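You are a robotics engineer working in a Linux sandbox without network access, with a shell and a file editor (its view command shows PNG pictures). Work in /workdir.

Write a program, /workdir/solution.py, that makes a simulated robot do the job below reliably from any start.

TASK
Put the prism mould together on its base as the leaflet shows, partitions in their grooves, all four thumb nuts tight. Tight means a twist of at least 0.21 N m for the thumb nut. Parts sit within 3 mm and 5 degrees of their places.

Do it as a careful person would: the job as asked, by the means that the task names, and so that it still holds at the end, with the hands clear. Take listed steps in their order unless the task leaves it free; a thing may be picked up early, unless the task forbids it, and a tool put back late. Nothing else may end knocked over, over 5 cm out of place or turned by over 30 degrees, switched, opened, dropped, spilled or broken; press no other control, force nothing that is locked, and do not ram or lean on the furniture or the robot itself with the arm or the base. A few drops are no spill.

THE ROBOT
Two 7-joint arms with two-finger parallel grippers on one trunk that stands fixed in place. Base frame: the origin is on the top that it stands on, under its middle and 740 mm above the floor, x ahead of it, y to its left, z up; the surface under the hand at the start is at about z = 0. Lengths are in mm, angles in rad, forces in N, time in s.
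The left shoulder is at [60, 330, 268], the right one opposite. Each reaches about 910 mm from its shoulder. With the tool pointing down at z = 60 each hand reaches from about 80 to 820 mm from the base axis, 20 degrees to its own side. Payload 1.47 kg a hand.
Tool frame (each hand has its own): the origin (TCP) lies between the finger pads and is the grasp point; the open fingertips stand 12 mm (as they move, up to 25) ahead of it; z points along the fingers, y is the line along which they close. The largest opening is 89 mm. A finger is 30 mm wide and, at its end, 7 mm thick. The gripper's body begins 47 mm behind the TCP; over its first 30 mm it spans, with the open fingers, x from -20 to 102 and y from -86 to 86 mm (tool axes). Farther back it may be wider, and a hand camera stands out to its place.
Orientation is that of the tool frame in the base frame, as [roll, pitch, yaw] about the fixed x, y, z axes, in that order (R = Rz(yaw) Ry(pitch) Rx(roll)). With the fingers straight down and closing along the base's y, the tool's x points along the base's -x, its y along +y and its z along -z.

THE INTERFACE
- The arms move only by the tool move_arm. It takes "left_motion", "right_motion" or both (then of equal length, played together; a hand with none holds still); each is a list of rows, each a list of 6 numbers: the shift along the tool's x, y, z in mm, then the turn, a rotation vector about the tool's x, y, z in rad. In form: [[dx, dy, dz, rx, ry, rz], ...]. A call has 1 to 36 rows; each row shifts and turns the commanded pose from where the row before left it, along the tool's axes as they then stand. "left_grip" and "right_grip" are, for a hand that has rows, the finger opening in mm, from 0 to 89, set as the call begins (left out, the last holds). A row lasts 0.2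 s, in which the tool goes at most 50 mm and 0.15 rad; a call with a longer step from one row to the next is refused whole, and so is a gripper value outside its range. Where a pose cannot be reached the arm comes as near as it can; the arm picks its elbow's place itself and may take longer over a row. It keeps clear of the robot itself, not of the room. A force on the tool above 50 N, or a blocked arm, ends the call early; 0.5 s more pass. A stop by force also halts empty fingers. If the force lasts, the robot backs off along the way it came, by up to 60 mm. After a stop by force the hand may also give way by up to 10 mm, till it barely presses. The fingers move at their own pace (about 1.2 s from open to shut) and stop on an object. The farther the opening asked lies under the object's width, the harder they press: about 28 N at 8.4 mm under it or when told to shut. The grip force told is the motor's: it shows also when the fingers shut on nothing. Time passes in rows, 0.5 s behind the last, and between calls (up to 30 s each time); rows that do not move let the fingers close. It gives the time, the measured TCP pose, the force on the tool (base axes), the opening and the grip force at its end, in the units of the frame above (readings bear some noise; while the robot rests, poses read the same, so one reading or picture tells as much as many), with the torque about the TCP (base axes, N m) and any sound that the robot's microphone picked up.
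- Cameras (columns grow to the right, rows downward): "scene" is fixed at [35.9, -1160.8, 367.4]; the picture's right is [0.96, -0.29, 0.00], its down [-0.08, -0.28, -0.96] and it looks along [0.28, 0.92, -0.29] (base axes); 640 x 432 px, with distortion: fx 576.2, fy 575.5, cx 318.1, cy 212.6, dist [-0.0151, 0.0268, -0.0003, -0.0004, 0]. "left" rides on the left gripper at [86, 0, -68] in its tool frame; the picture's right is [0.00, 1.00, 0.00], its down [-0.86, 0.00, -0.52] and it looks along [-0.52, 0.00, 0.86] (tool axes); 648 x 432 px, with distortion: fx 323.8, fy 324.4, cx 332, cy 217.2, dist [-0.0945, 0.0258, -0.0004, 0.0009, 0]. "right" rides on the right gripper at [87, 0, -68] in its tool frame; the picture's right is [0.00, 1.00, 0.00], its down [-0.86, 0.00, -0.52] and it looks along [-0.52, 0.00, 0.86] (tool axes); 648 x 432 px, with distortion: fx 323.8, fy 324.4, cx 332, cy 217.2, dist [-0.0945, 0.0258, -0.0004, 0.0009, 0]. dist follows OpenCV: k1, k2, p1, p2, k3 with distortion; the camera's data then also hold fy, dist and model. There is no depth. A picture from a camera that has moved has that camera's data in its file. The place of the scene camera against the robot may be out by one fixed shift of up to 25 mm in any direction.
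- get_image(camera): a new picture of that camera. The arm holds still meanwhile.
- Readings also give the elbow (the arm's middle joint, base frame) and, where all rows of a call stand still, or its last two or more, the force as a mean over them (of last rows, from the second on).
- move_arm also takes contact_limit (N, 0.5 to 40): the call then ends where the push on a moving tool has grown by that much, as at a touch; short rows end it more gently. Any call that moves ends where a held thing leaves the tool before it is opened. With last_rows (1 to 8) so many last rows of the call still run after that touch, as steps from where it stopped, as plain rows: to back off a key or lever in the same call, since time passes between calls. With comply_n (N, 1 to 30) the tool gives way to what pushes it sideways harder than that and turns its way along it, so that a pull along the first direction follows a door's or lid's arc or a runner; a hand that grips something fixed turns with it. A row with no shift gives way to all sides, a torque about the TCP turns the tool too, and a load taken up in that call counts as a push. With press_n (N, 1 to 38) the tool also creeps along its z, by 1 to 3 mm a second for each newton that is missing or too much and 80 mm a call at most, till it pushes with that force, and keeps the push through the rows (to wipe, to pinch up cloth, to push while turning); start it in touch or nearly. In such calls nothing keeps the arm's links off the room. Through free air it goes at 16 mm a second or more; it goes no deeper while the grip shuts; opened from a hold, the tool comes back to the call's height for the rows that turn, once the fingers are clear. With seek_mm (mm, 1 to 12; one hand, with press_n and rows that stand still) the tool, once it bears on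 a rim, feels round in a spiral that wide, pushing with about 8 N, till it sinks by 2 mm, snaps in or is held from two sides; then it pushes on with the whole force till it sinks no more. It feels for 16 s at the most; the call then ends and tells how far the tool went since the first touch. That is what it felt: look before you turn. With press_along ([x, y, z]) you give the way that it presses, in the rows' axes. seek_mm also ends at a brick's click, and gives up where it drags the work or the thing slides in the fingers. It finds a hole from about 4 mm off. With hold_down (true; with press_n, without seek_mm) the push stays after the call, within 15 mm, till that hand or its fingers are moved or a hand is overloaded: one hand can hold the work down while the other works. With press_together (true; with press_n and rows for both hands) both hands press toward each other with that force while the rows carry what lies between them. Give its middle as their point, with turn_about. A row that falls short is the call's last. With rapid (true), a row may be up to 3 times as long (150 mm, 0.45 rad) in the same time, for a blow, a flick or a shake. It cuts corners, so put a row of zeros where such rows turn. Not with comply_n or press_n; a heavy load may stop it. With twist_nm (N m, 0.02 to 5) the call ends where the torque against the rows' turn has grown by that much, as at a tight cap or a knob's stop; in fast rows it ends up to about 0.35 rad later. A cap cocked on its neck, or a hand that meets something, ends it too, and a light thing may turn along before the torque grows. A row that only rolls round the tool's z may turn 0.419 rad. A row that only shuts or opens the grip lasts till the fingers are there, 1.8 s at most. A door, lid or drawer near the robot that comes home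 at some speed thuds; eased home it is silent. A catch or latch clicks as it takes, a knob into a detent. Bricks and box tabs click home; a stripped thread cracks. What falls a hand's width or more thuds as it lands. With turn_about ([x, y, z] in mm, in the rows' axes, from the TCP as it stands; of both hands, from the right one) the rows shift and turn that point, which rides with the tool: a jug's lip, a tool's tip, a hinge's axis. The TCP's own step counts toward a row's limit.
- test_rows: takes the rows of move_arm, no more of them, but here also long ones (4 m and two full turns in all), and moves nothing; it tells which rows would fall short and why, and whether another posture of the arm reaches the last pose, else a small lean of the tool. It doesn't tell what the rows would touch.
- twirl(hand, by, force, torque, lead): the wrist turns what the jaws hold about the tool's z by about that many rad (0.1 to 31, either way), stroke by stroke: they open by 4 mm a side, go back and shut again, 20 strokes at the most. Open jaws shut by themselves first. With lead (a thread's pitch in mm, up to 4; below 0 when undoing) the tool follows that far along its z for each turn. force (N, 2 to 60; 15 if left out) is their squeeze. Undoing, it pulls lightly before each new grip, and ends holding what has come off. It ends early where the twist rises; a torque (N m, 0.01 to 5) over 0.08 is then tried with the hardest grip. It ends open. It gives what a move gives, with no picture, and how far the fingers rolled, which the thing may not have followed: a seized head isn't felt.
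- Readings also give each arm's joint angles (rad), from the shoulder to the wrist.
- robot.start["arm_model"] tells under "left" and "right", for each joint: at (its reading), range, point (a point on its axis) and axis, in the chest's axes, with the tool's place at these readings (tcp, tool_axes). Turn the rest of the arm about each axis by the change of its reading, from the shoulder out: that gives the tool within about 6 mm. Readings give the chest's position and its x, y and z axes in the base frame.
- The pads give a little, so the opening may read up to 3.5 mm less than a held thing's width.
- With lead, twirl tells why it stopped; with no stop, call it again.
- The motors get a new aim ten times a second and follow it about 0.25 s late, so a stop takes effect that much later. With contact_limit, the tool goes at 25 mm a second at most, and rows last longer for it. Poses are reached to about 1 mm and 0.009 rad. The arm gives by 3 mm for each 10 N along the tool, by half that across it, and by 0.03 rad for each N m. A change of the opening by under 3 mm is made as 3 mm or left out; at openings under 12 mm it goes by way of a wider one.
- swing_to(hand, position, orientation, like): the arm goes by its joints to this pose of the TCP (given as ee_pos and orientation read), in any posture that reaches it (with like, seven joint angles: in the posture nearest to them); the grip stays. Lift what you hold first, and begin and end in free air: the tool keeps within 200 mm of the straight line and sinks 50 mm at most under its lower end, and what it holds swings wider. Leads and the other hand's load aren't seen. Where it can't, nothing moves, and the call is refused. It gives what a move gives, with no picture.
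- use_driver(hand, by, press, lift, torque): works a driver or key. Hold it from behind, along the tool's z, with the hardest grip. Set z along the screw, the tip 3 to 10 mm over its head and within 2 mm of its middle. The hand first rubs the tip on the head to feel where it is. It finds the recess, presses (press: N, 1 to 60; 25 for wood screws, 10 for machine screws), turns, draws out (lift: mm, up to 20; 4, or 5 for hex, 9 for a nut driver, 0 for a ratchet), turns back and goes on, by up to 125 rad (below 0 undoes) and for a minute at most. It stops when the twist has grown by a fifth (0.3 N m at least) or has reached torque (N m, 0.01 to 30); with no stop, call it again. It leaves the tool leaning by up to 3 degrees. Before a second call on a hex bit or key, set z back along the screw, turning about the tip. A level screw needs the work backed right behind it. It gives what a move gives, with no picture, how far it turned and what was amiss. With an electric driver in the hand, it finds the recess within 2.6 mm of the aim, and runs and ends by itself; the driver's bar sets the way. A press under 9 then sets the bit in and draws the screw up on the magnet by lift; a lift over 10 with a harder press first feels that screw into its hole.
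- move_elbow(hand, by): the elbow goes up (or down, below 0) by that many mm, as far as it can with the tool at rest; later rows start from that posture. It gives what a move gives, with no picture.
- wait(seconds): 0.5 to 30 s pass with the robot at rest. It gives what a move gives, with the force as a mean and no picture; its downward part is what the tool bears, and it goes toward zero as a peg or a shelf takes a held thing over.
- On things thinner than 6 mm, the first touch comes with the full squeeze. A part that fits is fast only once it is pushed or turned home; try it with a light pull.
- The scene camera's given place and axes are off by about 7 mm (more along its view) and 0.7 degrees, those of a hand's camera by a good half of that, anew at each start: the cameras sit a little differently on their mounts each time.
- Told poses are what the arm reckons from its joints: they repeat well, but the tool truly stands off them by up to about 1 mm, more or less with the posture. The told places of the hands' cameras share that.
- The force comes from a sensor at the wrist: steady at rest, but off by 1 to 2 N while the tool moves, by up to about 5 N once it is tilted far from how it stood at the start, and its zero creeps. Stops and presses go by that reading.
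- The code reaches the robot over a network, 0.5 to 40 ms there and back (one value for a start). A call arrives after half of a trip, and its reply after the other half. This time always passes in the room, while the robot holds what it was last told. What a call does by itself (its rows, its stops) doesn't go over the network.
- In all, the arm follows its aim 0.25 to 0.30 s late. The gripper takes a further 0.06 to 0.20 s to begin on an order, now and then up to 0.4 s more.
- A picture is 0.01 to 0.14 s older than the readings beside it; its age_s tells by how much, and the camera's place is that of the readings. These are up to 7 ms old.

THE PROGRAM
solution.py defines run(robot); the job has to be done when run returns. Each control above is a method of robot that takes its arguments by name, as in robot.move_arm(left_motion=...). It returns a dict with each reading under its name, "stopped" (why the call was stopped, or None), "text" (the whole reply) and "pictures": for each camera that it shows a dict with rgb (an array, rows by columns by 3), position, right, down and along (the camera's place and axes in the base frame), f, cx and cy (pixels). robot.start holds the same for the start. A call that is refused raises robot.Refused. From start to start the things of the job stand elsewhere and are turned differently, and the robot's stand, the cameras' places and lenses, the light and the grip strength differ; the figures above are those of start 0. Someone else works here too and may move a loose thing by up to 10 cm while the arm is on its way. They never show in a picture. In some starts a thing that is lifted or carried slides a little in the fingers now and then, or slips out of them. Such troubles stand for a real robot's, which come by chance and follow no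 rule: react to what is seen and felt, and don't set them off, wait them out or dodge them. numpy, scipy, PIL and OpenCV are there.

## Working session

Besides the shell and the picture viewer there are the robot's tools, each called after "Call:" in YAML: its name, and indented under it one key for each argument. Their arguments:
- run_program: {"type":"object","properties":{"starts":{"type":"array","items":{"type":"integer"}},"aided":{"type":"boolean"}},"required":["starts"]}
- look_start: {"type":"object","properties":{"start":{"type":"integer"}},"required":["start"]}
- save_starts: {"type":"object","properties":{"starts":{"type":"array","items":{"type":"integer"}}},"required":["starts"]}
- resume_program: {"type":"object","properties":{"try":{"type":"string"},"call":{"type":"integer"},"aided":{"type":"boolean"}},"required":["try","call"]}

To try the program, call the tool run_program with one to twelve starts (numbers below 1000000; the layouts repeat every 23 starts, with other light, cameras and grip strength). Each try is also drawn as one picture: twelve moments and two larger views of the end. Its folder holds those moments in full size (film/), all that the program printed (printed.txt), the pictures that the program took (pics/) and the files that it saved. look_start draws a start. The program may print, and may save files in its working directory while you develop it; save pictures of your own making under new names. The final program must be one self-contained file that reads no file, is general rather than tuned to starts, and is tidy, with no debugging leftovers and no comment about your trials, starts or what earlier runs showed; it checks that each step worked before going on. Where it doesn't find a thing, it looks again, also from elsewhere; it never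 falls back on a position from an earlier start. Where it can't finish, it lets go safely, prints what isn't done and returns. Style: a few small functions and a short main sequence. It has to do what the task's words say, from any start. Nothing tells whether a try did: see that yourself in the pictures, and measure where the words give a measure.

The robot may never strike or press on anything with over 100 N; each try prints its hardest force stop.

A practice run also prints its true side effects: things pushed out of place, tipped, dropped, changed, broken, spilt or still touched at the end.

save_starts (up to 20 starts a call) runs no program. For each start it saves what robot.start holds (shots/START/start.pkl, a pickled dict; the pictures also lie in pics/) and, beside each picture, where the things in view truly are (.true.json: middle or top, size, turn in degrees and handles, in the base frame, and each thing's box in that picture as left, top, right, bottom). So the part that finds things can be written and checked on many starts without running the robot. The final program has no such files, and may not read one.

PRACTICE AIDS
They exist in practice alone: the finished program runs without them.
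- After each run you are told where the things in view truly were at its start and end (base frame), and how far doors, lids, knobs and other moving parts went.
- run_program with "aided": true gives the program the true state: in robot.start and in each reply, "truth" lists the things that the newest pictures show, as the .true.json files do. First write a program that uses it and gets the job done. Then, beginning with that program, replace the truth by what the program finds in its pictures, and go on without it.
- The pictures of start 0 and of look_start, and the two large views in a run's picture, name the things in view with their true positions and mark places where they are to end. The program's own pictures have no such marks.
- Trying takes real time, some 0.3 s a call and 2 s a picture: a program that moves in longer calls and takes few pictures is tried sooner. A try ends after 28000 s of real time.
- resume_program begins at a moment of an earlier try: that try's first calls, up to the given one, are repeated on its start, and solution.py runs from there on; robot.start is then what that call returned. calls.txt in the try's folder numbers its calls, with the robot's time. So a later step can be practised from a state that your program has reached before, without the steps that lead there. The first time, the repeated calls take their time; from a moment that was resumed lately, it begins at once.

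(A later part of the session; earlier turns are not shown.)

View /workdir/v/a.png

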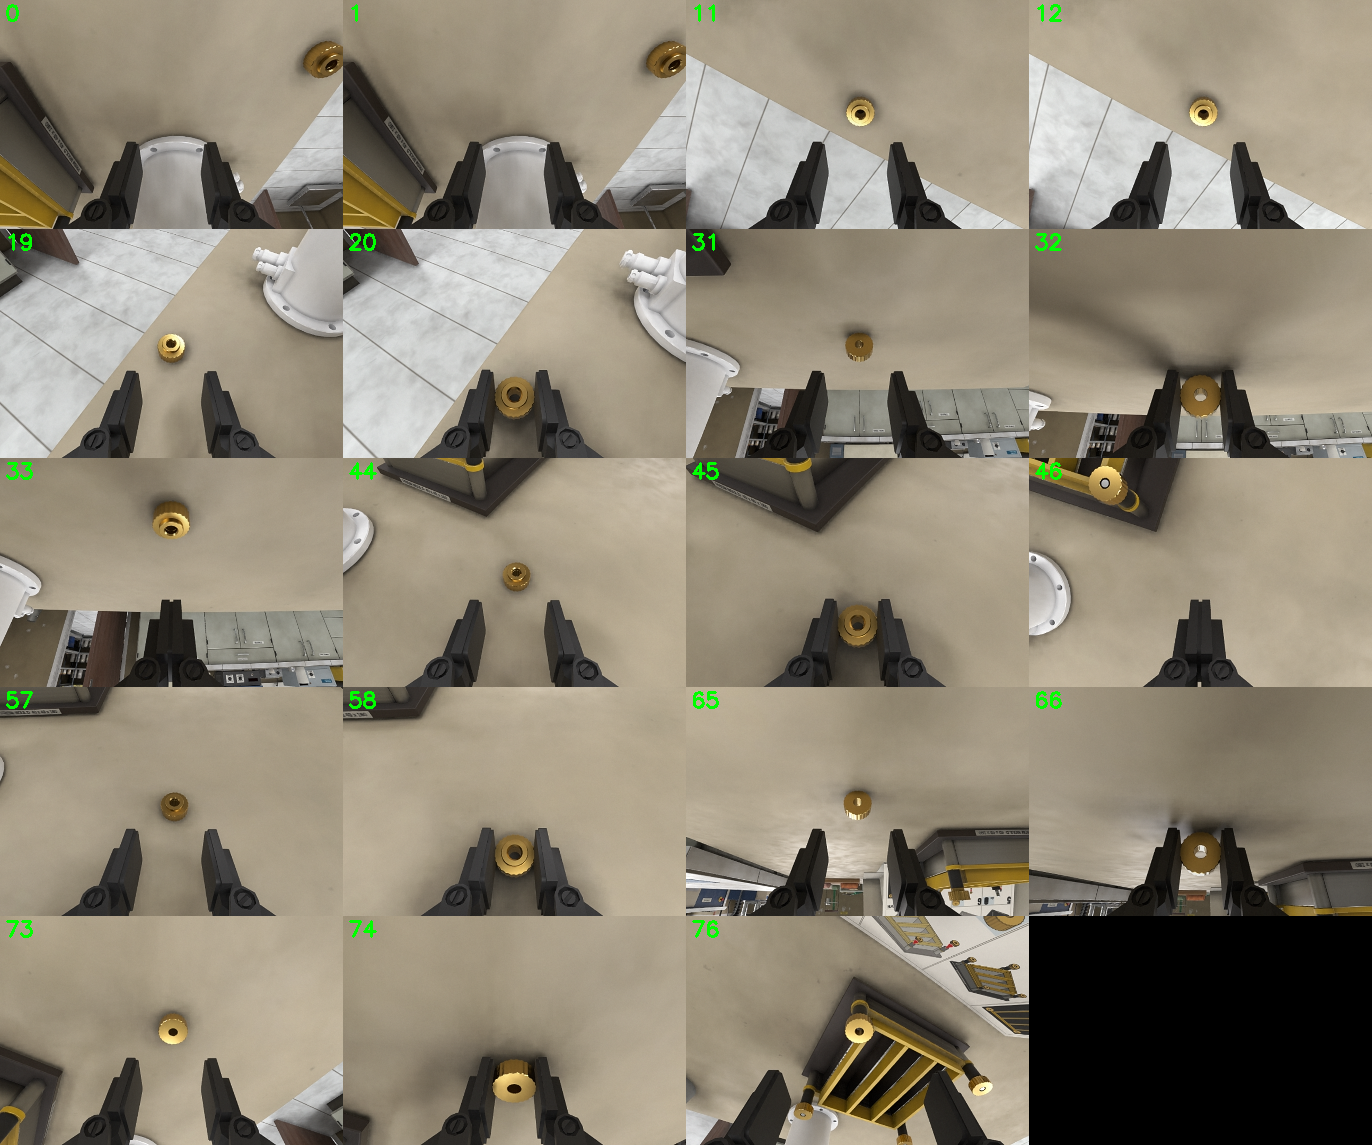

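```bash
cd /workdir && wc -l src/*.py && cat src/g_main.py && cat src/f_job.py
```

```text
  122 src/a_geometry.py
  124 src/b_shapes.py
  278 src/c_vision.py
   89 src/d_arm.py
  330 src/e_hand.py
  627 src/f_job.py
   16 src/g_main.py
 1586 total


def run(robot):
    job = Job(robot)
    try:
        job.get_bearings()
        for shape, seat in SEATS:
            job.mount(shape, seat)
            if shape is NUT:
                job.tighten(job.mould[-1])
        print('The mould is together and its four thumb nuts are tight.')
    except Trouble as trouble:
        left = [shape.name for shape, _ in SEATS[len(job.mould[1:]):]]
        print(f'Not done: {trouble}. Parts not mounted: {", ".join(left) or "none"}.')
    finally:
        job.stand_back()


# ---------------------------------------------------------------- grasps and trips

ALL_ROUND = np.arange(0, 6.2, np.pi / 6)
NUT_ON, NUT_HOME, PITCH, STROKE, TIGHT = 94, 87, 1.25, 2.2, 0.21
CARRY_HEIGHT = STUD_TOP + 22

# For each part: its width between the pads, how deep the fingertips go, and the tool's headings and leans.
GRASPS = {PLATE: (12, 24, (0, np.pi), (0.25, 0.4)),
          PARTITION: (10, 24, [0], (0.3, 0.45)),
          HOPPER: (56, 19, [np.pi / 2], (0.15, 0.35, -0.1)),
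          SLEEVE: (18, 13, [0], (0, 0.25, -0.25, -0.45, 0.5)),
          NUT: (28, 12, [0], (0, 0.2, -0.2, 0.4, -0.4, 0.6))}
TURNS = {PLATE: [0], PARTITION: [0, np.pi], HOPPER: [0, np.pi], SLEEVE: ALL_ROUND, NUT: ALL_ROUND}
ROUND, ASIDES = (SLEEVE, NUT), (0, 35, -35, 65, -65)
SEATS = ([(PLATE, pose((0, 86 * s, FLOOR), (s > 0) * np.pi * Z)) for s in (1, -1)]
         + [(PARTITION, pose((x, 0, FLOOR), np.pi / 2 * Z)) for x in GROOVES]
         + [(HOPPER, pose(55 * Z))]
         + [(shape, pose((x, y, z))) for shape, z in ((SLEEVE, 61), (NUT, NUT_ON)) for x, y in STUDS])

# Spots to look at, around the base or a lost part.
CLOSE = (100, 0), (0, 100), (-100, 0), (0, -100)
NEAR = (0, 90), (0, -90), (-280, -110), (-280, 110), (280, 110), (280, -110)
FAR = (-430, -170), (-430, 0), (-430, 200), (-130, 230), (130, 230), (430, 200), (430, 0), (430, -170)

Grasp = collections.namedtuple('Grasp', 'width pose')
Trip = collections.namedtuple('Trip', 'thing start grasp end route')


def grasp_at(width, fingertips):
    return Grasp(width, back(fingertips, fingertip(width)))


def top_grasps(shape, asides=(0,), leans=None):
    """Ways to hold a standing part from above, the best first."""
    width, depth, headings, usual = GRASPS[shape]
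    return [grasp_at(width, pose(turn=heading * Z)
                     @ downward(0, lean, (aside, 0, shape.height - deep * depth + 11 * abs(lean) * (shape is NUT))))
            for deep in (1, 0.65) for aside in asides for lean in leans or usual for heading in headings]


def fallen_grasps(shape):
    """Ways to hold a lying part: a round one at a slant, a flat one by its edges, beside its middle."""
    if shape in ROUND:
        return [grasp_at(GRASPS[shape][0], downward(0, lean, (8.9 - shape.bounds.hi[0], 0, 15.5))) for lean in (1.07, 1.22)]
    return [grasp_at(shape.height, inv(stance) @ downward(heading, 0, (aside, 0, 1.2)))
            for aside in (20, -20) for stance in LYING[shape] for heading in (0, np.pi)]


def alike(shape, T, either_way_up=False):
    """The poses that a part can't be told from."""
    ways_up = [T, shape.flipped(T)] if either_way_up and shape is not NUT else [T]
    return [P @ pose(turn=turn * Z) for P in ways_up for turn in TURNS[shape]]


def toppled(thing, before):
    """Of the poses that a fallen part can't be told from, the one that it has most likely tipped into."""
    tipped = (apply(thing.pose, thing.shape.height / 2 * Z) - before[:3, 3]) * (1, 1, 0) / 200
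    return max(alike(thing.shape, thing.pose, True),
               key=lambda T: T[:3, 0] @ before[:3, 0] + T[:3, 2] @ (before[:3, 2] + tipped))


def stations(hand, places, grasp, margin, gone=()):
    """Of the places (price, thing, pose of a part), those where the hand can hold it so, with their full price."""
    roomy = []
    for price, thing, P in places:
        T = P @ grasp.pose
        if T[2, 2] < -0.3:
            room = hand.room([T, back(T, 30), moved(T, 50 * Z)], grasp.width + margin, without=[thing, *gone])
            roomy += [(price + 12 / room, thing, P)] if room > 1.5 else []
    costs = {k: cost for cost, k, _ in hand.plan([[P @ grasp.pose] for *_, P in roomy], grasp.width)[::-1]}
    return [(price + costs[k] / 2, thing, P) for k, (price, thing, P) in enumerate(roomy) if k in costs]


def way_down(hand, T):
    return [hand.above(moved(back(T, 65), 20 * Z)), back(T, 65), T]


def route_for(hand, shape, start, grasp, end, roll, lag):
    """The tool's way down to a part, then with it up, over the studs and down to its new pose."""
    A, B = start @ grasp.pose, end @ grasp.pose
    lifted, over = moved(A, 60 * Z), moved(B, max(14, CARRY_HEIGHT - end[2, 3]) * Z)
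    arc = hand.arc(hand.above(lifted, A[2, 3] + CARRY_HEIGHT - shape.lowest(start)), hand.above(over, 0), roll, lag)
    return [*way_down(hand, A), lifted, *arc, over, B]


def trips(hand, things, grasp, ends):
    """Ways to take one of the things to one of the poses with a grasp, the handiest first: (price, trip)."""
    shape, found, givers = things[0].shape, [], [t for t in hand.world if t.shape.name == 'gripper']
    starts = [(5 * (P[:3, 2] @ t.pose[:3, 2] < 0), t, P) for t in things for P in alike(shape, t.pose, True)]
    starts = stations(hand, starts, grasp, 14)
    ends = stations(hand, [(0, things[0], P) for T in ends for P in alike(shape, T) if starts], grasp, 8, givers)
    for (price, thing, start), (more, _, end) in itertools.product(starts, ends):
        swing, _, turn = hand.bearing(end @ grasp.pose) - hand.bearing(start @ grasp.pose)
        for roll in wrapped(turn - swing) + np.array([0, -2 * np.pi, 2 * np.pi]):
            if abs(roll) < 4.5:
                found.append((price + more + abs(roll) + norm((end - start)[:3, 3]) / 40, thing, start, end, roll))
    for price, thing, start, end, roll in cheapest(found)[:200]:
        for lag in (0, 2):
            route = route_for(hand, shape, start, grasp, end, roll, lag)
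            carry = [T for a, b in zip(route[4:-2], route[5:-1]) for T in between(a, b, 2)]
            room = min(hand.room(route[:2] + route[3:4], grasp.width + 14, without=[thing, *givers]),
                       hand.room(route[4:5] + carry, grasp.width, (shape, inv(grasp.pose)), [thing, *givers]))
            if room > 6:
                yield price + lag + 20 / room, Trip(thing, start, grasp, end, route)
                break


def set_out(hand, things, grasps, ends):
    """Chooses a trip that the arm can make in one posture, and brings the open hand over its thing."""
    best = []
    for rank, grasp in enumerate(grasps):
        queue = trips(hand, things, grasp, ends)
        while batch := list(itertools.islice(queue, 16)):
            load = things[0].shape, inv(grasp.pose)
            options = hand.plan([t.route for _, t in batch], grasp.width + 14, load, tries=2400)
            best += [(cost + batch[k][0] + rank, batch[k][1], q) for cost, k, q in options]
            if options:
                break
        if len({id(trip.grasp) for _, trip, _ in best}) > 2:
            break
    if not best:
        raise OutOfReach(f'no {things[0].shape.name} can be reached')
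    hand.grip(grasps[0].width + 14)
    best = cheapest(best)
    trip = best[hand.enter([t.route for _, t, _ in best], [(c, k, q) for k, (c, _, q) in enumerate(best)])][1]
    note('trip', trip.thing.shape.name, trip.start[:3, 3].round(), trip.end[:3, 3].round(), 'lean', -trip.grasp.pose[2, 0], 'cost', best[0][0])
    trip.thing.pose = trip.start
    hand.move(trip.route[1])
    return trip


def see_held(hand, view):
    """Finds how the part sits in the fingers."""
    fit([hand.held], [view], [hand.held], (1, 0.2, 0.3, 3e-4, 0.002, 0.001), hand.tool, reach=6)
    note('held', SHARE[0], hand.tool, hand.held.pose @ inv(hand.hold), (inv(hand.tool) @ hand.held.pose)[1, 3], hand.opening)
    hand.hold = inv(hand.tool) @ hand.held.pose


def see_slide(hand, view):
    """Finds how far the part has slid down in the fingers."""
    x, _, z = hand.tool[2, :3]
    frame, guesses = hand.tool @ pose(turn=np.arctan2(-x, -z) * Y), []
    for slide in (0, 3, 6, 9, 13):
        guess = Thing(hand.held.shape, moved(hand.held.pose, slide * frame[:3, 2]))
        share = fit([guess], [view], [guess], (0.15, 0.1, 2, 3e-4, 0.001, 5e-4), frame, reach=3)
        guesses.append((slide / 200 - share, guess.pose))
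    note('slide', [round(-g[0], 2) for g in guesses], hand.held.pose, cheapest(guesses)[0][1])
    hand.held.pose = cheapest(guesses)[0][1]
    hand.hold = inv(hand.tool) @ hand.held.pose


def see_part(hand, thing):
    """Finds from just over it how a part rests: where, and for a nut also which way up."""
    view, before = hand.look(), thing.pose
    share = fit([thing], [view], hand.world, reach=8)
    note('hover', share, before, thing.pose)
    if thing.shape is NUT and share > 0.3 and not way_up_is_right(thing, view):
        thing.pose = NUT.flipped(before)
        raise Trouble('the thumb nut is the other way up')
    if share < 0.55:
        thing.doubted = True
        raise Trouble(f'the {thing.shape.name} is not where it was')
    if thing.shape in ROUND and (thing.upright or thing.upside_down):
        thing.pose = moved(before, thing.place - before[:3, 3])


def pick(hand, things, grasps, ends):
    """Picks up one of the things and carries it to just over one of the poses."""
    trip = set_out(hand, things, grasps, ends)
    see_part(hand, trip.thing)
    hand.clasp(trip.thing, trip.grasp)
    if not hand.can_follow(trip.route[3:]):
        hand.let_go(14)
        raise Trouble(f"the {hand.side} arm can't carry the {trip.thing.shape.name} in this posture")
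    hand.way_to_rest = trip.route[:1:-1]
    see_held(hand, hand.look())
    hand.move(*trip.route[3:-1])
    return trip


def hand_over(giver, taker, thing, spots):
    """Stands a flat part up: one hand holds it up at a slant, the other takes it by its faces and sets it down."""
    toward, shape = np.sign(taker.arm.foot[1]), thing.shape
    meetings = [pose((x, y, 150), -toward * np.pi / 4 * X) @ pose(turn=yaw * Z)
                for x in (300, 380) for y in (-60, 0, 60) for yaw in (0, np.pi)]
    giver.move(pick(giver, [thing], fallen_grasps(shape), meetings).route[-1])
    see_slide(giver, giver.look())
    giver.world.append(Thing(gripper(shape.height), giver.tool))
    try:
        trip = set_out(taker, [thing], top_grasps(shape, (22, -22), (0, 0.3, -0.3)), spots)
    finally:
        giver.world.pop()
    taker.clasp(thing, trip.grasp)
    taker.way_to_rest = trip.route[3:]
    giver.let_go(14)
    giver.move(back(giver.tool, 70))
    giver.park()
    taker.set_down()
    taker.park()


def gap_around(thing, T, world):
    """The gap that a thing would have to all others at a pose."""
    near = [other for other in world if other.shape.bounds.distance(apply(inv(other.pose), T[:3, 3])) < 170]
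    return min([50] + [-overlap(Thing(thing.shape, T), other) for other in near if other is not thing])


def holds(thing, slant):
    """Ways to take a standing part anywhere along its top: (opening, first pose, pose that stands it upright).

    Fingers that come at a slant tip the part toward the hand, which so reaches farther.
    """
    grasps = top_grasps(thing.shape, ASIDES, (0, 0.35, -0.35, 0.7, -0.7))
    for grasp, P, angle in itertools.product(grasps, alike(thing.shape, thing.pose), {slant, -slant}):
        T = P @ grasp.pose
        tips = apply(T, fingertip(grasp.width) * Z)
        yield grasp.width + 14 + 22 * slant, pose(tips, angle * P[:3, 0]) @ moved(T, -tips), moved(T, 12 * slant * Z)


def presses(thing):
    """Ways to set the shut fingertips on a part, in the same form."""
    spots = apply(thing.pose, np.array([[x, 0, thing.shape.height / 2] for x in ASIDES[:1 if thing.shape in ROUND else 5]]))
    spots[:, 2] = apply(thing.pose, thing.shape.cloud)[:, 2].max() + 6
    for spot, lean, heading in itertools.product(spots, (0, 0.35, -0.35), ALL_ROUND):
        yield 0, *2 * [grasp_at(0, downward(heading, lean, spot)).pose]


def drag(hand, thing, shift):
    """Pulls a part along the table: between the fingers if it stands and they have room, else under their tips."""
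    flat = thing.upright and thing.shape in (PLATE, PARTITION)
    for ways in map(list, [holds(thing, slant) for slant in (0, 0.35, 0.6, 0.8)] if flat else [presses(thing)]):
        opening = ways[0][0]
        routes = [way_down(hand, first) + [moved(last, shift)] for _, first, last in ways]
        routes = [route for route in routes if hand.room(route, opening, without=[thing]) > 1.5]
        options = [(cost + norm(routes[k][2][:2, 3] - thing.place[:2]) / 20, k, q)
                   for cost, k, q in hand.plan(routes, opening)]
        if options:
            hand.grip(opening)
            route = routes[hand.enter(routes, cheapest(options))]
            note('drag', thing.shape.name, opening, route[2][:3, 3].round(), route[2][:3, 2], shift.round())
            hand.move(route[1])
            hand.reach_round(thing, route[2])
            if flat:
                hand.grip(0)
                note('dragging', hand.opening, hand.read('wrist_force'), hand.look() and '')
                hand.play(hand.rows(route[3:], 7, 0.05))
                note('dragged', hand.opening, hand.read('wrist_force'), hand.look() and '')
                hand.lower(hand.tool[2, 3] - 20, 6)
            else:
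                hand.lower(hand.tool[2, 3] - 14, 4)
                hand.play(hand.rows([moved(hand.tool, shift)], 7), press_n=12, press_along=(-hand.tool[2, :3]).tolist())
            thing.pose = moved(thing.pose, shift)
            return True
    return False


# ---------------------------------------------------------------- the job

class Job:
    def __init__(self, robot):
        state, self.world = dict(robot.start), []
        self.hands = [Hand(robot, side, state, self.world) for side in ('left', 'right')]
        self.world += [Thing(COLUMN, pose(hand.arm.foot)) for hand in self.hands] + [Thing(COLUMN, pose())]
        self.hand, self.base, self.mould, self.yard, self.last_seen = None, None, [], None, {}

    @property
    def helper(self):
        return next(hand for hand in self.hands if hand is not self.hand)

    def loose(self, shape):
        return [thing for thing in self.world if thing.shape is shape and thing not in self.mould]

    def missing(self, shape):
        return sum(s is shape for s, _ in SEATS) - sum(thing.shape is shape for thing in self.world)

    def use(self, hand):
        """Makes this hand the working one, with the other out of its way."""
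        if hand is not self.hand:
            self.hand = hand
            self.helper.park()
            hand.rise(340)
        return hand

    def find_base(self):
        """Looks over the table from high up, first between the hands, until the base is seen."""
< truncated lines 313-374 >
..., t.pose[2, :3]] if t.shape in self.last_seen else [])) for t in self.world[4:] if t not in self.mould])

    def get_bearings(self):
        self.find_base()
        hand = self.use(min(self.hands, key=lambda h: norm(h.arm.foot - self.base.place)))
        views = self.survey(self.base.pose, NEAR)
        self.calibrate(views, 0.01)
        self.find_leaflet(views)
        first = np.arctan2(hand.tool[1, 0], hand.tool[0, 0]) + np.pi
        close = [hand.look_at(self.base.place, 330, first + turn + np.array([0, -0.3, 0.3]), leans)
                 for turn, leans in ((0, (0.6, 0.3)), (1.57, (0.1, 0.4)), (3.14, (0.5, 0.2)), (4.71, (0.1, 0.4)))]
        self.calibrate(views + [view for view in close if view], 2)
        self.find_leaflet(views)
        self.take_stock(views)
        self.yard = cv2.convexHull(np.float32([t.place[:2] for t in self.world if t.shape in (BASE, *GRASPS)]))

    def find_mould(self, views):
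        """Makes sure of the mould's place from afar, in case it has been shifted."""
        others, guesses = [thing for thing in self.world if thing not in self.mould], []
        top = next((part for part in self.mould if part.shape is HOPPER), self.base)
        for T in [top.pose] + [T for _, T in candidates(top.shape, pose(), views, others, top.place, 150, 2)]:
            T = T @ pose(turn=np.pi * (T[:3, 0] @ top.pose[:3, 0] < 0) * Z)
            guess = [Thing(part.shape, T @ inv(top.pose) @ part.pose) for part in self.mould]
            guesses.append((fit(guess, views, others + guess, (8, 8, 0.01, 3e-4, 3e-4, 0.05), reach=8), guess))
        share, best = max(guesses, key=lambda guess: guess[0])
        note('find mould', [round(g[0], 2) for g in guesses], self.base.pose, best[0].pose)
        if share < 0.45:
            raise Trouble('the mould was not found')
        for part, guess in zip(self.mould, best):
            part.pose = guess.pose

    def see_mould(self, view):
        before = self.base.pose  # dev
        if fit(self.mould, [view], self.world, (1.5, 1.5, 0.5, 3e-4, 3e-4, 0.004), reach=4) < 0.4:
            raise Trouble('the mould is not where it was')
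        note('mould', SHARE[0], before, self.base.pose)
        for plate in self.mould[1:3] if len(self.mould) < 7 else []:
            fit([plate], [view], self.world, (0.4, 0.2, 0.1, 1e-4, 1e-4, 0.002), reach=2.5)

    def target(self, shape, seat):
        """Where a part has to go: by the base, or for a partition by the grooves as they stand."""
        T = self.base.pose @ seat
        if shape is PARTITION:
            ends = [min((apply(inv(T) @ plate.pose, np.array([x, 3, 0])) for x in GROOVES), key=lambda p: abs(p[1]))
                    for plate in self.mould[1:3]]
            T = T @ pose((ends[0] + ends[1]) / 2 * (1, 1, 0), (ends[0] - ends[1])[1] / (ends[0] - ends[1])[0] * Z)
        return T

    def insert(self, T, depth):
        """Lowers the held part by a depth to the tool's pose T, and eases it in where it catches."""
        hand = self.hand
        hand.settle(moved(T, (depth + 8) * Z))
        note('aimed', hand.tool, moved(T, (depth + 8) * Z), hand.read('wrist_force'), hand.read('moment'))
        weight = hand.bears()
        for level in steps(-3.5, min(11.5, depth - 2.5), 3):
            for radius in (1.5, 2.2, 3, 0):
                touched = hand.lower(T[2, 3] + depth - level, 10)
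                if weight - hand.bears() < 1.2 and not touched or not radius:
                    break
                note('level', level, touched, hand.tool, moved(T, (depth - level) * Z), weight - hand.bears(), hand.read('wrist_force'), hand.read('moment'))
                hand.wiggle(radius)
        for _ in range(3):
            hand.lower(T[2, 3] - 7, 8)
            note('felt', (hand.tool - T)[:3, 3], hand.read('wrist_force'), hand.read('moment'))
            if (hand.tool - T)[2, 3] < 2.5:
                return
            hand.wiggle(1)
        see_slide(hand, hand.look())

    def is_seated(self, thing, T, view):
        """Whether a picture shows the part at its place T; if so, it joins the mould."""
        guesses = [Thing(thing.shape, moved(T, rise * Z)) for rise in (0, 4, 8)]
        shares = [fit([guess], [view], [t for t in self.world if t is not thing], (0.7, 0.7, 0.2, 0.002, 0.002, 0.005), reach=3)
                  for guess in guesses]
        note('placed', np.array(shares), T, guesses[0].pose)
        seated = shares[0] > max(0.6, max(shares) - 0.05) and norm(guesses[0].place - T[:3, 3]) < 2.8
        if seated:
            thing.pose = guesses[0].pose
            self.mould.append(thing)
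        return seated

    def put(self, trip, seat):
        """Puts the part that is carried over its seat into it; tells whether it is seen to sit there."""
        hand, thing = self.hand, trip.thing
        turn = pose(turn=turn_of(inv(self.base.pose @ seat) @ trip.end)[2] * Z)
        depth = (FLOOR + PLATE.height if thing.shape is PARTITION else STUD_TOP) - seat[2, 3]
        for _ in range(2):
            hand.move(moved(trip.route[-1], (depth + 22) * Z))
            view = hand.look()
            see_slide(hand, view), self.see_mould(view)
            self.insert(self.target(thing.shape, seat) @ turn @ inv(hand.hold), depth)
            if (thing.pose - self.base.pose @ seat)[2, 3] < max(3, depth / 4):
                break
        else:
            raise Trouble(f"the {thing.shape.name} doesn't go into its place")
        hand.let_go(8)
        thing.pose = self.target(thing.shape, seat) @ turn
        hand.move(moved(hand.tool, 35 * Z))
        hand.move(moved(hand.tool, 35 * Z), grip=89)
        view = hand.look()
        self.see_mould(view)
        return self.is_seated(thing, self.target(thing.shape, seat) @ turn, view)

    def inside_yard(self, place):
        """How far a place lies within the part of the table on which the things of the job stood at first."""
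        return cv2.pointPolygonTest(self.yard, place[:2].tolist(), True)

    def free_spots(self, thing, near, stance=pose()):
        """Free poses for a part to rest at, the nearest to a place first."""
        places = near * (1, 1, 0) + np.mgrid[-300:301:25, -300:301:25, :1].reshape(3, -1).T
        places = [p for p in places if self.inside_yard(p) > -20 and 240 < norm(p - self.hand.arm.foot) < 620]
        yaws, count = ([0], 8) if thing.shape in ROUND and not stance[2, 3] else (ALL_ROUND, 40)
        poses = (pose(p, yaw * Z) @ stance for p in sorted(places, key=lambda p: norm(p - near)) for yaw in yaws)
        return list(itertools.islice((T for T in poses if gap_around(thing, T, self.world) > 18), count))

    def put_aside(self, thing, grasps, near, stance=pose()):
        """Sets a part on a free spot of the table near a place."""
        self.hand.way_to_rest = pick(self.hand, [thing], grasps, self.free_spots(thing, near, stance)).route[-2:]
        self.hand.set_down()

    def stand_up(self, thing):
        """Turns a fallen part upright. A nut that is upside down gets half way, onto its rim."""
        if thing.shape is NUT and thing.upside_down:
            grasps = [Grasp(width, NUT.flipped(pose()) @ T) for width, T in fallen_grasps(NUT)]
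            self.put_aside(thing, grasps, thing.place, LYING[NUT][0])
        elif thing.shape in ROUND:
            self.put_aside(thing, fallen_grasps(thing.shape), thing.place)
        else:
            hand_over(self.hand, self.helper, thing, self.free_spots(thing, 340 * X))

    def drag_merit(self, thing, shift):
        """How much room and how handy a distance a part would gain by a shift, if nothing is in its way."""
        gaps = [gap_around(thing, moved(thing.pose, s * shift), self.world) for s in steps(0, 1, 10 / norm(shift))]
        distance = norm((thing.place + shift - self.hand.arm.foot)[:2])
        return (min(gaps[-1], 35) + 10 * min(0, min(gaps) - min(gaps[0] - 1, 4)) - 0.03 * norm(shift)
                - 0.4 * abs(np.clip(distance, 300, 620) - distance) + 0.5 * min(0, self.inside_yard(thing.place + shift)))

    def make_room(self, thing):
        """Drags out a part that can't be taken where it rests; where it is hemmed in, a neighbour goes first."""
        shifts = [far * np.array([np.cos(a), np.sin(a), 0]) for far in (35, 70, 140, 220) for a in ALL_ROUND]
        shifts = sorted(shifts, key=lambda shift: -self.drag_merit(thing, shift))[:3]
        if gap_around(thing, moved(thing.pose, shifts[0]), self.world) < 12:
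            others = [t for shape in GRASPS for t in self.loose(shape) if t.upright and t is not thing]
            for gap, other in cheapest((gap_around(thing, thing.pose, [t]), t) for t in others):
                if gap < 30:
                    away = (other.place - thing.place) / norm(other.place - thing.place)
                    with contextlib.suppress(OutOfReach):
                        return self.put_aside(other, top_grasps(other.shape), other.place + 150 * away)
        for hand, shift in itertools.product((self.hand, self.helper), shifts):
            if hand is self.helper:
                self.hand.park()
            if drag(hand, thing, shift):
                return None
        raise Trouble(f'the {thing.shape.name} is out of reach')

    def clear_hands(self):
        """Sets down what the hands hold, and draws them back."""
        for hand in sorted(self.hands, key=lambda h: h.held is not None):
            if hand.held:
                if (lift := CARRY_HEIGHT - hand.held.shape.lowest(hand.held.pose)) > 5:
                    hand.move(moved(hand.tool, lift * Z))
                hand.set_down()
            elif hand.tool[2, 3] < TRAVEL_HEIGHT - 10:
                hand.let_go(10)
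                hand.move(back(hand.tool, 45), moved(back(hand.tool, 45), 20 * Z))
            hand.rise()
            if hand is not self.hand:
                hand.park()

    def find_in_seat(self, shape, seat):
        """Whether a part that went out of sight sits in its seat."""
        view = self.missing(shape) and self.hand.look_at(apply(self.base.pose, seat[:3, 3]), 280)
        thing = Thing(shape, self.target(shape, seat))
        if view and self.is_seated(thing, thing.pose, view):
            self.world.append(thing)
        return thing in self.mould

    def advance(self, shape, seat):
        """Brings a part of a shape into the seat, or one step nearer to that; tells whether it sits there."""
        fallen = [thing for thing in self.loose(shape) if not thing.upright]
        standing = [thing for thing in self.loose(shape) if thing.upright]
        in_the_way = [thing for thing in fallen + standing if max(overlap(thing, part) for part in self.mould) > -4]
        things = in_the_way[:1] or standing or fallen[:1]
        if not things:
            raise Trouble(f'no {shape.name} is seen')
        try:
            if things[0].upright:
                return self.put(pick(self.hand, things, top_grasps(shape), [self.base.pose @ seat]), seat)
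            self.stand_up(things[0])
        except OutOfReach:
            if self.hand.held:
                raise
            self.make_room(things[0])
        return False

    def persist(self, step, tries, aim):
        """Repeats a step until it tells that it has worked; after a try that hasn't, the hands are cleared first."""
        for attempt in range(tries):
            try:
                if attempt:
                    self.clear_hands()
                if step(attempt > 0):
                    return self.hand.rise()
            except Trouble as trouble:
                note('TROUBLE', trouble, self.hand.tool[:3, 3].round(), self.hand.state['clock'], self.hand.look() and '')
                print(f'Setback: {trouble}.')
        raise Trouble(f'could not {aim}')

    def mount(self, shape, seat):
        def step(again):
            if again:
                views = self.survey(self.base.pose, NEAR)
                self.find_mould(views)
                self.take_stock(views)
            return self.find_in_seat(shape, seat) or self.advance(shape, seat)

        self.persist(step, 12, f'put the {shape.name} in its place')

    def reach_for_nut(self, nut):
        """Brings the fingers round a nut on its stud, where the wrist has room for a stroke."""
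        hand, (width, depth, *_) = self.hand, GRASPS[NUT]
        grips = [grasp_at(width, downward(heading, 0, nut.place + (NUT.height - depth) * Z)).pose for heading in ALL_ROUND]
        routes = [way_down(hand, T) + [T @ pose(turn=k * STROKE / 3 * Z) for k in (1, 2, 3)] for T in grips]
        hand.grip(width + 14)
        route = routes[hand.enter(routes, hand.plan(routes, width + 14, tries=2400))]
        hand.move(route[1])
        before, view = nut.place, hand.look()
        self.see_mould(view)
        fit([nut], [view], self.world, (1, 1, 0.1, 0.002, 0.002, 0.005), reach=4)
        hand.reach_round(nut, moved(route[2], nut.place - before))

    def snug(self):
        """Twists the nut between the fingers in small steps; gives the highest twist that it withstood."""
        hand, twists = self.hand, [0]
        zero = hand.twist()
        hand.grip(0)
        while len(twists) < 22 and twists[-1] < 1.5 * TIGHT:
            hand.roll(0.05, 1, 1)
            twists.append(hand.twist() - zero)
        note('snug', np.array(twists))
        return max(twists)

    def unwind(self, nut, start):
        """Opens the fingers and rolls them back to their start on the nut, which has gone down with the turn."""
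        hand = self.hand
        hand.let_go(9)
        turned = turn_of(inv(nut.pose @ start) @ hand.tool)[2]
        nut.pose = moved(nut.pose, -min(turned * PITCH / (2 * np.pi), nut.place[2] - self.base.place[2] - NUT_HOME) * Z)
        hand.roll(-turned, 7, 1)
        hand.move(nut.pose @ start)
        note('unwound', turned, nut.place[2] - self.base.place[2] - NUT_HOME, hand.tool, nut.pose @ start)

    def screw_down(self, nut):
        """Runs a nut down stroke by stroke until it bears, and twists it; tells whether it is tight."""
        hand = self.hand
        self.reach_for_nut(nut)
        start = inv(nut.pose) @ hand.tool
        for _ in range(28):
            hand.grip(0)
            if abs(hand.opening - GRASPS[NUT][0]) > 3:
                raise Trouble('the fingers missed the thumb nut')
            if hand.roll(STROKE, 8, 0.12):
                self.unwind(nut, start)
                if self.snug() > 1.2 * TIGHT:
                    hand.let_go(9)
                    hand.move(moved(hand.tool, 60 * Z))
                    return True
            self.unwind(nut, start)
        return False

    def tighten(self, nut):
        self.persist(lambda again: self.screw_down(nut), 3, 'tighten the thumb nut')

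    def stand_back(self):
        """Leaves the hands empty and clear of the work."""
        for _ in range(3):
            with contextlib.suppress(Trouble):
                return self.clear_hands()
        return print('The hands could not be drawn back.')
```

```bash
cd /workdir && sed -n 292,362p src/f_job.py
```

```text
            view = hand.look_at(spot, 470, floor=300)
            if view is None:
                continue
            hand.lens.learn_table([view])
            for score, T in candidates(BASE, pose(), [view], self.world, spot, 400, 2):
                base = Thing(BASE, T)
                if score > 0.5 and fit([base], [view], self.world, (8, 8, 4, 3e-4, 3e-4, 0.05), reach=8) > 0.5:
                    self.base, base.pose = base, pose(base.place * (1, 1, 0), turn_of(base.pose) * Z)
                    self.world.append(base), self.mould.append(base)
                    return
        raise Trouble('the base was not found')

    def survey(self, middle, spots):
        """Pictures of spots on the table around a pose, from high up."""
        views = [self.hand.look_at(apply(middle, np.array([x, y, 0])), 480 if spots is FAR else 440,
                                   floor=300 * (self.hand.tool[2, 3] > 310)) for x, y in spots]
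        if spots and not any(views):
            raise Trouble('no picture of the table can be taken')
        return [view for view in views if view]

    def calibrate(self, views, height_spread):
        self.hand.lens.learn_table(views)
        for reach in (10, 4):
            fit([self.base], views, self.world, (8, 8, height_spread, 3e-4, 3e-4, 0.05), reach=reach, lens=self.hand.lens)

    def find_leaflet(self, views):
        """Finds the leaflet, which stands in the arms' way, anew; if need be from elsewhere."""
        self.world[:] = [thing for thing in self.world if thing.shape is not LEAFLET]
        for spots in ((), FAR):
            if not self.loose(LEAFLET):
                views = views + self.survey(self.base.pose, spots)
                poses = by_colour(LEAFLET, views, self.world, self.base.place, 450, 1)
                self.world += detect(LEAFLET, poses, views, self.world, 1)

    def search(self, shape, views):
        """Looks for the missing parts of a shape, and more closely where one was last seen."""
        poses, count, before = [], self.missing(shape), self.last_seen.get(shape)
        if before is not None:
            close = self.survey(pose(before[:3, 3] * (1, 1, 0)), CLOSE)
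            poses, views = list(by_edges(shape, close, self.world, before[:3, 3])), close + views
        poses += by_colour(shape, views, self.world, self.base.place, 660, count)
        for thing in detect(shape, poses, views, self.world, count):
            if before is not None and not thing.upright:
                thing.pose = toppled(thing, before)
            self.world.append(thing)

    def take_stock(self, views):
        """Checks the loose parts against the pictures and looks for the missing ones, if need be from elsewhere."""
        for thing in [t for shape in GRASPS for t in self.loose(shape)]:
            if thing.doubted or confirm(thing, views, self.world) < 0.6:
                self.world.remove(thing)
                self.last_seen[thing.shape] = thing.pose
        for spots in ((), FAR):
            if any(map(self.missing, GRASPS)):
                views = views + self.survey(self.base.pose, spots)
            for shape in filter(self.missing, (HOPPER, PLATE, PARTITION, SLEEVE, NUT)):
                self.search(shape, views)
            note('stock', [(t.shape.name[:3] + '_' * (not t.upright), *t.place[:2].round().astype(int).tolist(), *([round(t.place[2]), t.pose[2, :3]] if t.shape in self.last_seen else [])) for t in self.world[4:] if t not in self.mould])

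    def get_bearings(self):
        self.find_base()
        hand = self.use(min(self.hands, key=lambda h: norm(h.arm.foot - self.base.place)))
        views = self.survey(self.base.pose, NEAR)
        self.calibrate(views, 0.01)
        self.find_leaflet(views)
        first = np.arctan2(hand.tool[1, 0], hand.tool[0, 0]) + np.pi
        close = [hand.look_at(self.base.place, 330, first + turn + np.array([0, -0.3, 0.3]), leans)
                 for turn, leans in ((0, (0.6, 0.3)), (1.57, (0.1, 0.4)), (3.14, (0.5, 0.2)), (4.71, (0.1, 0.4)))]
        self.calibrate(views + [view for view in close if view], 2)
        self.find_leaflet(views)
        self.take_stock(views)
```

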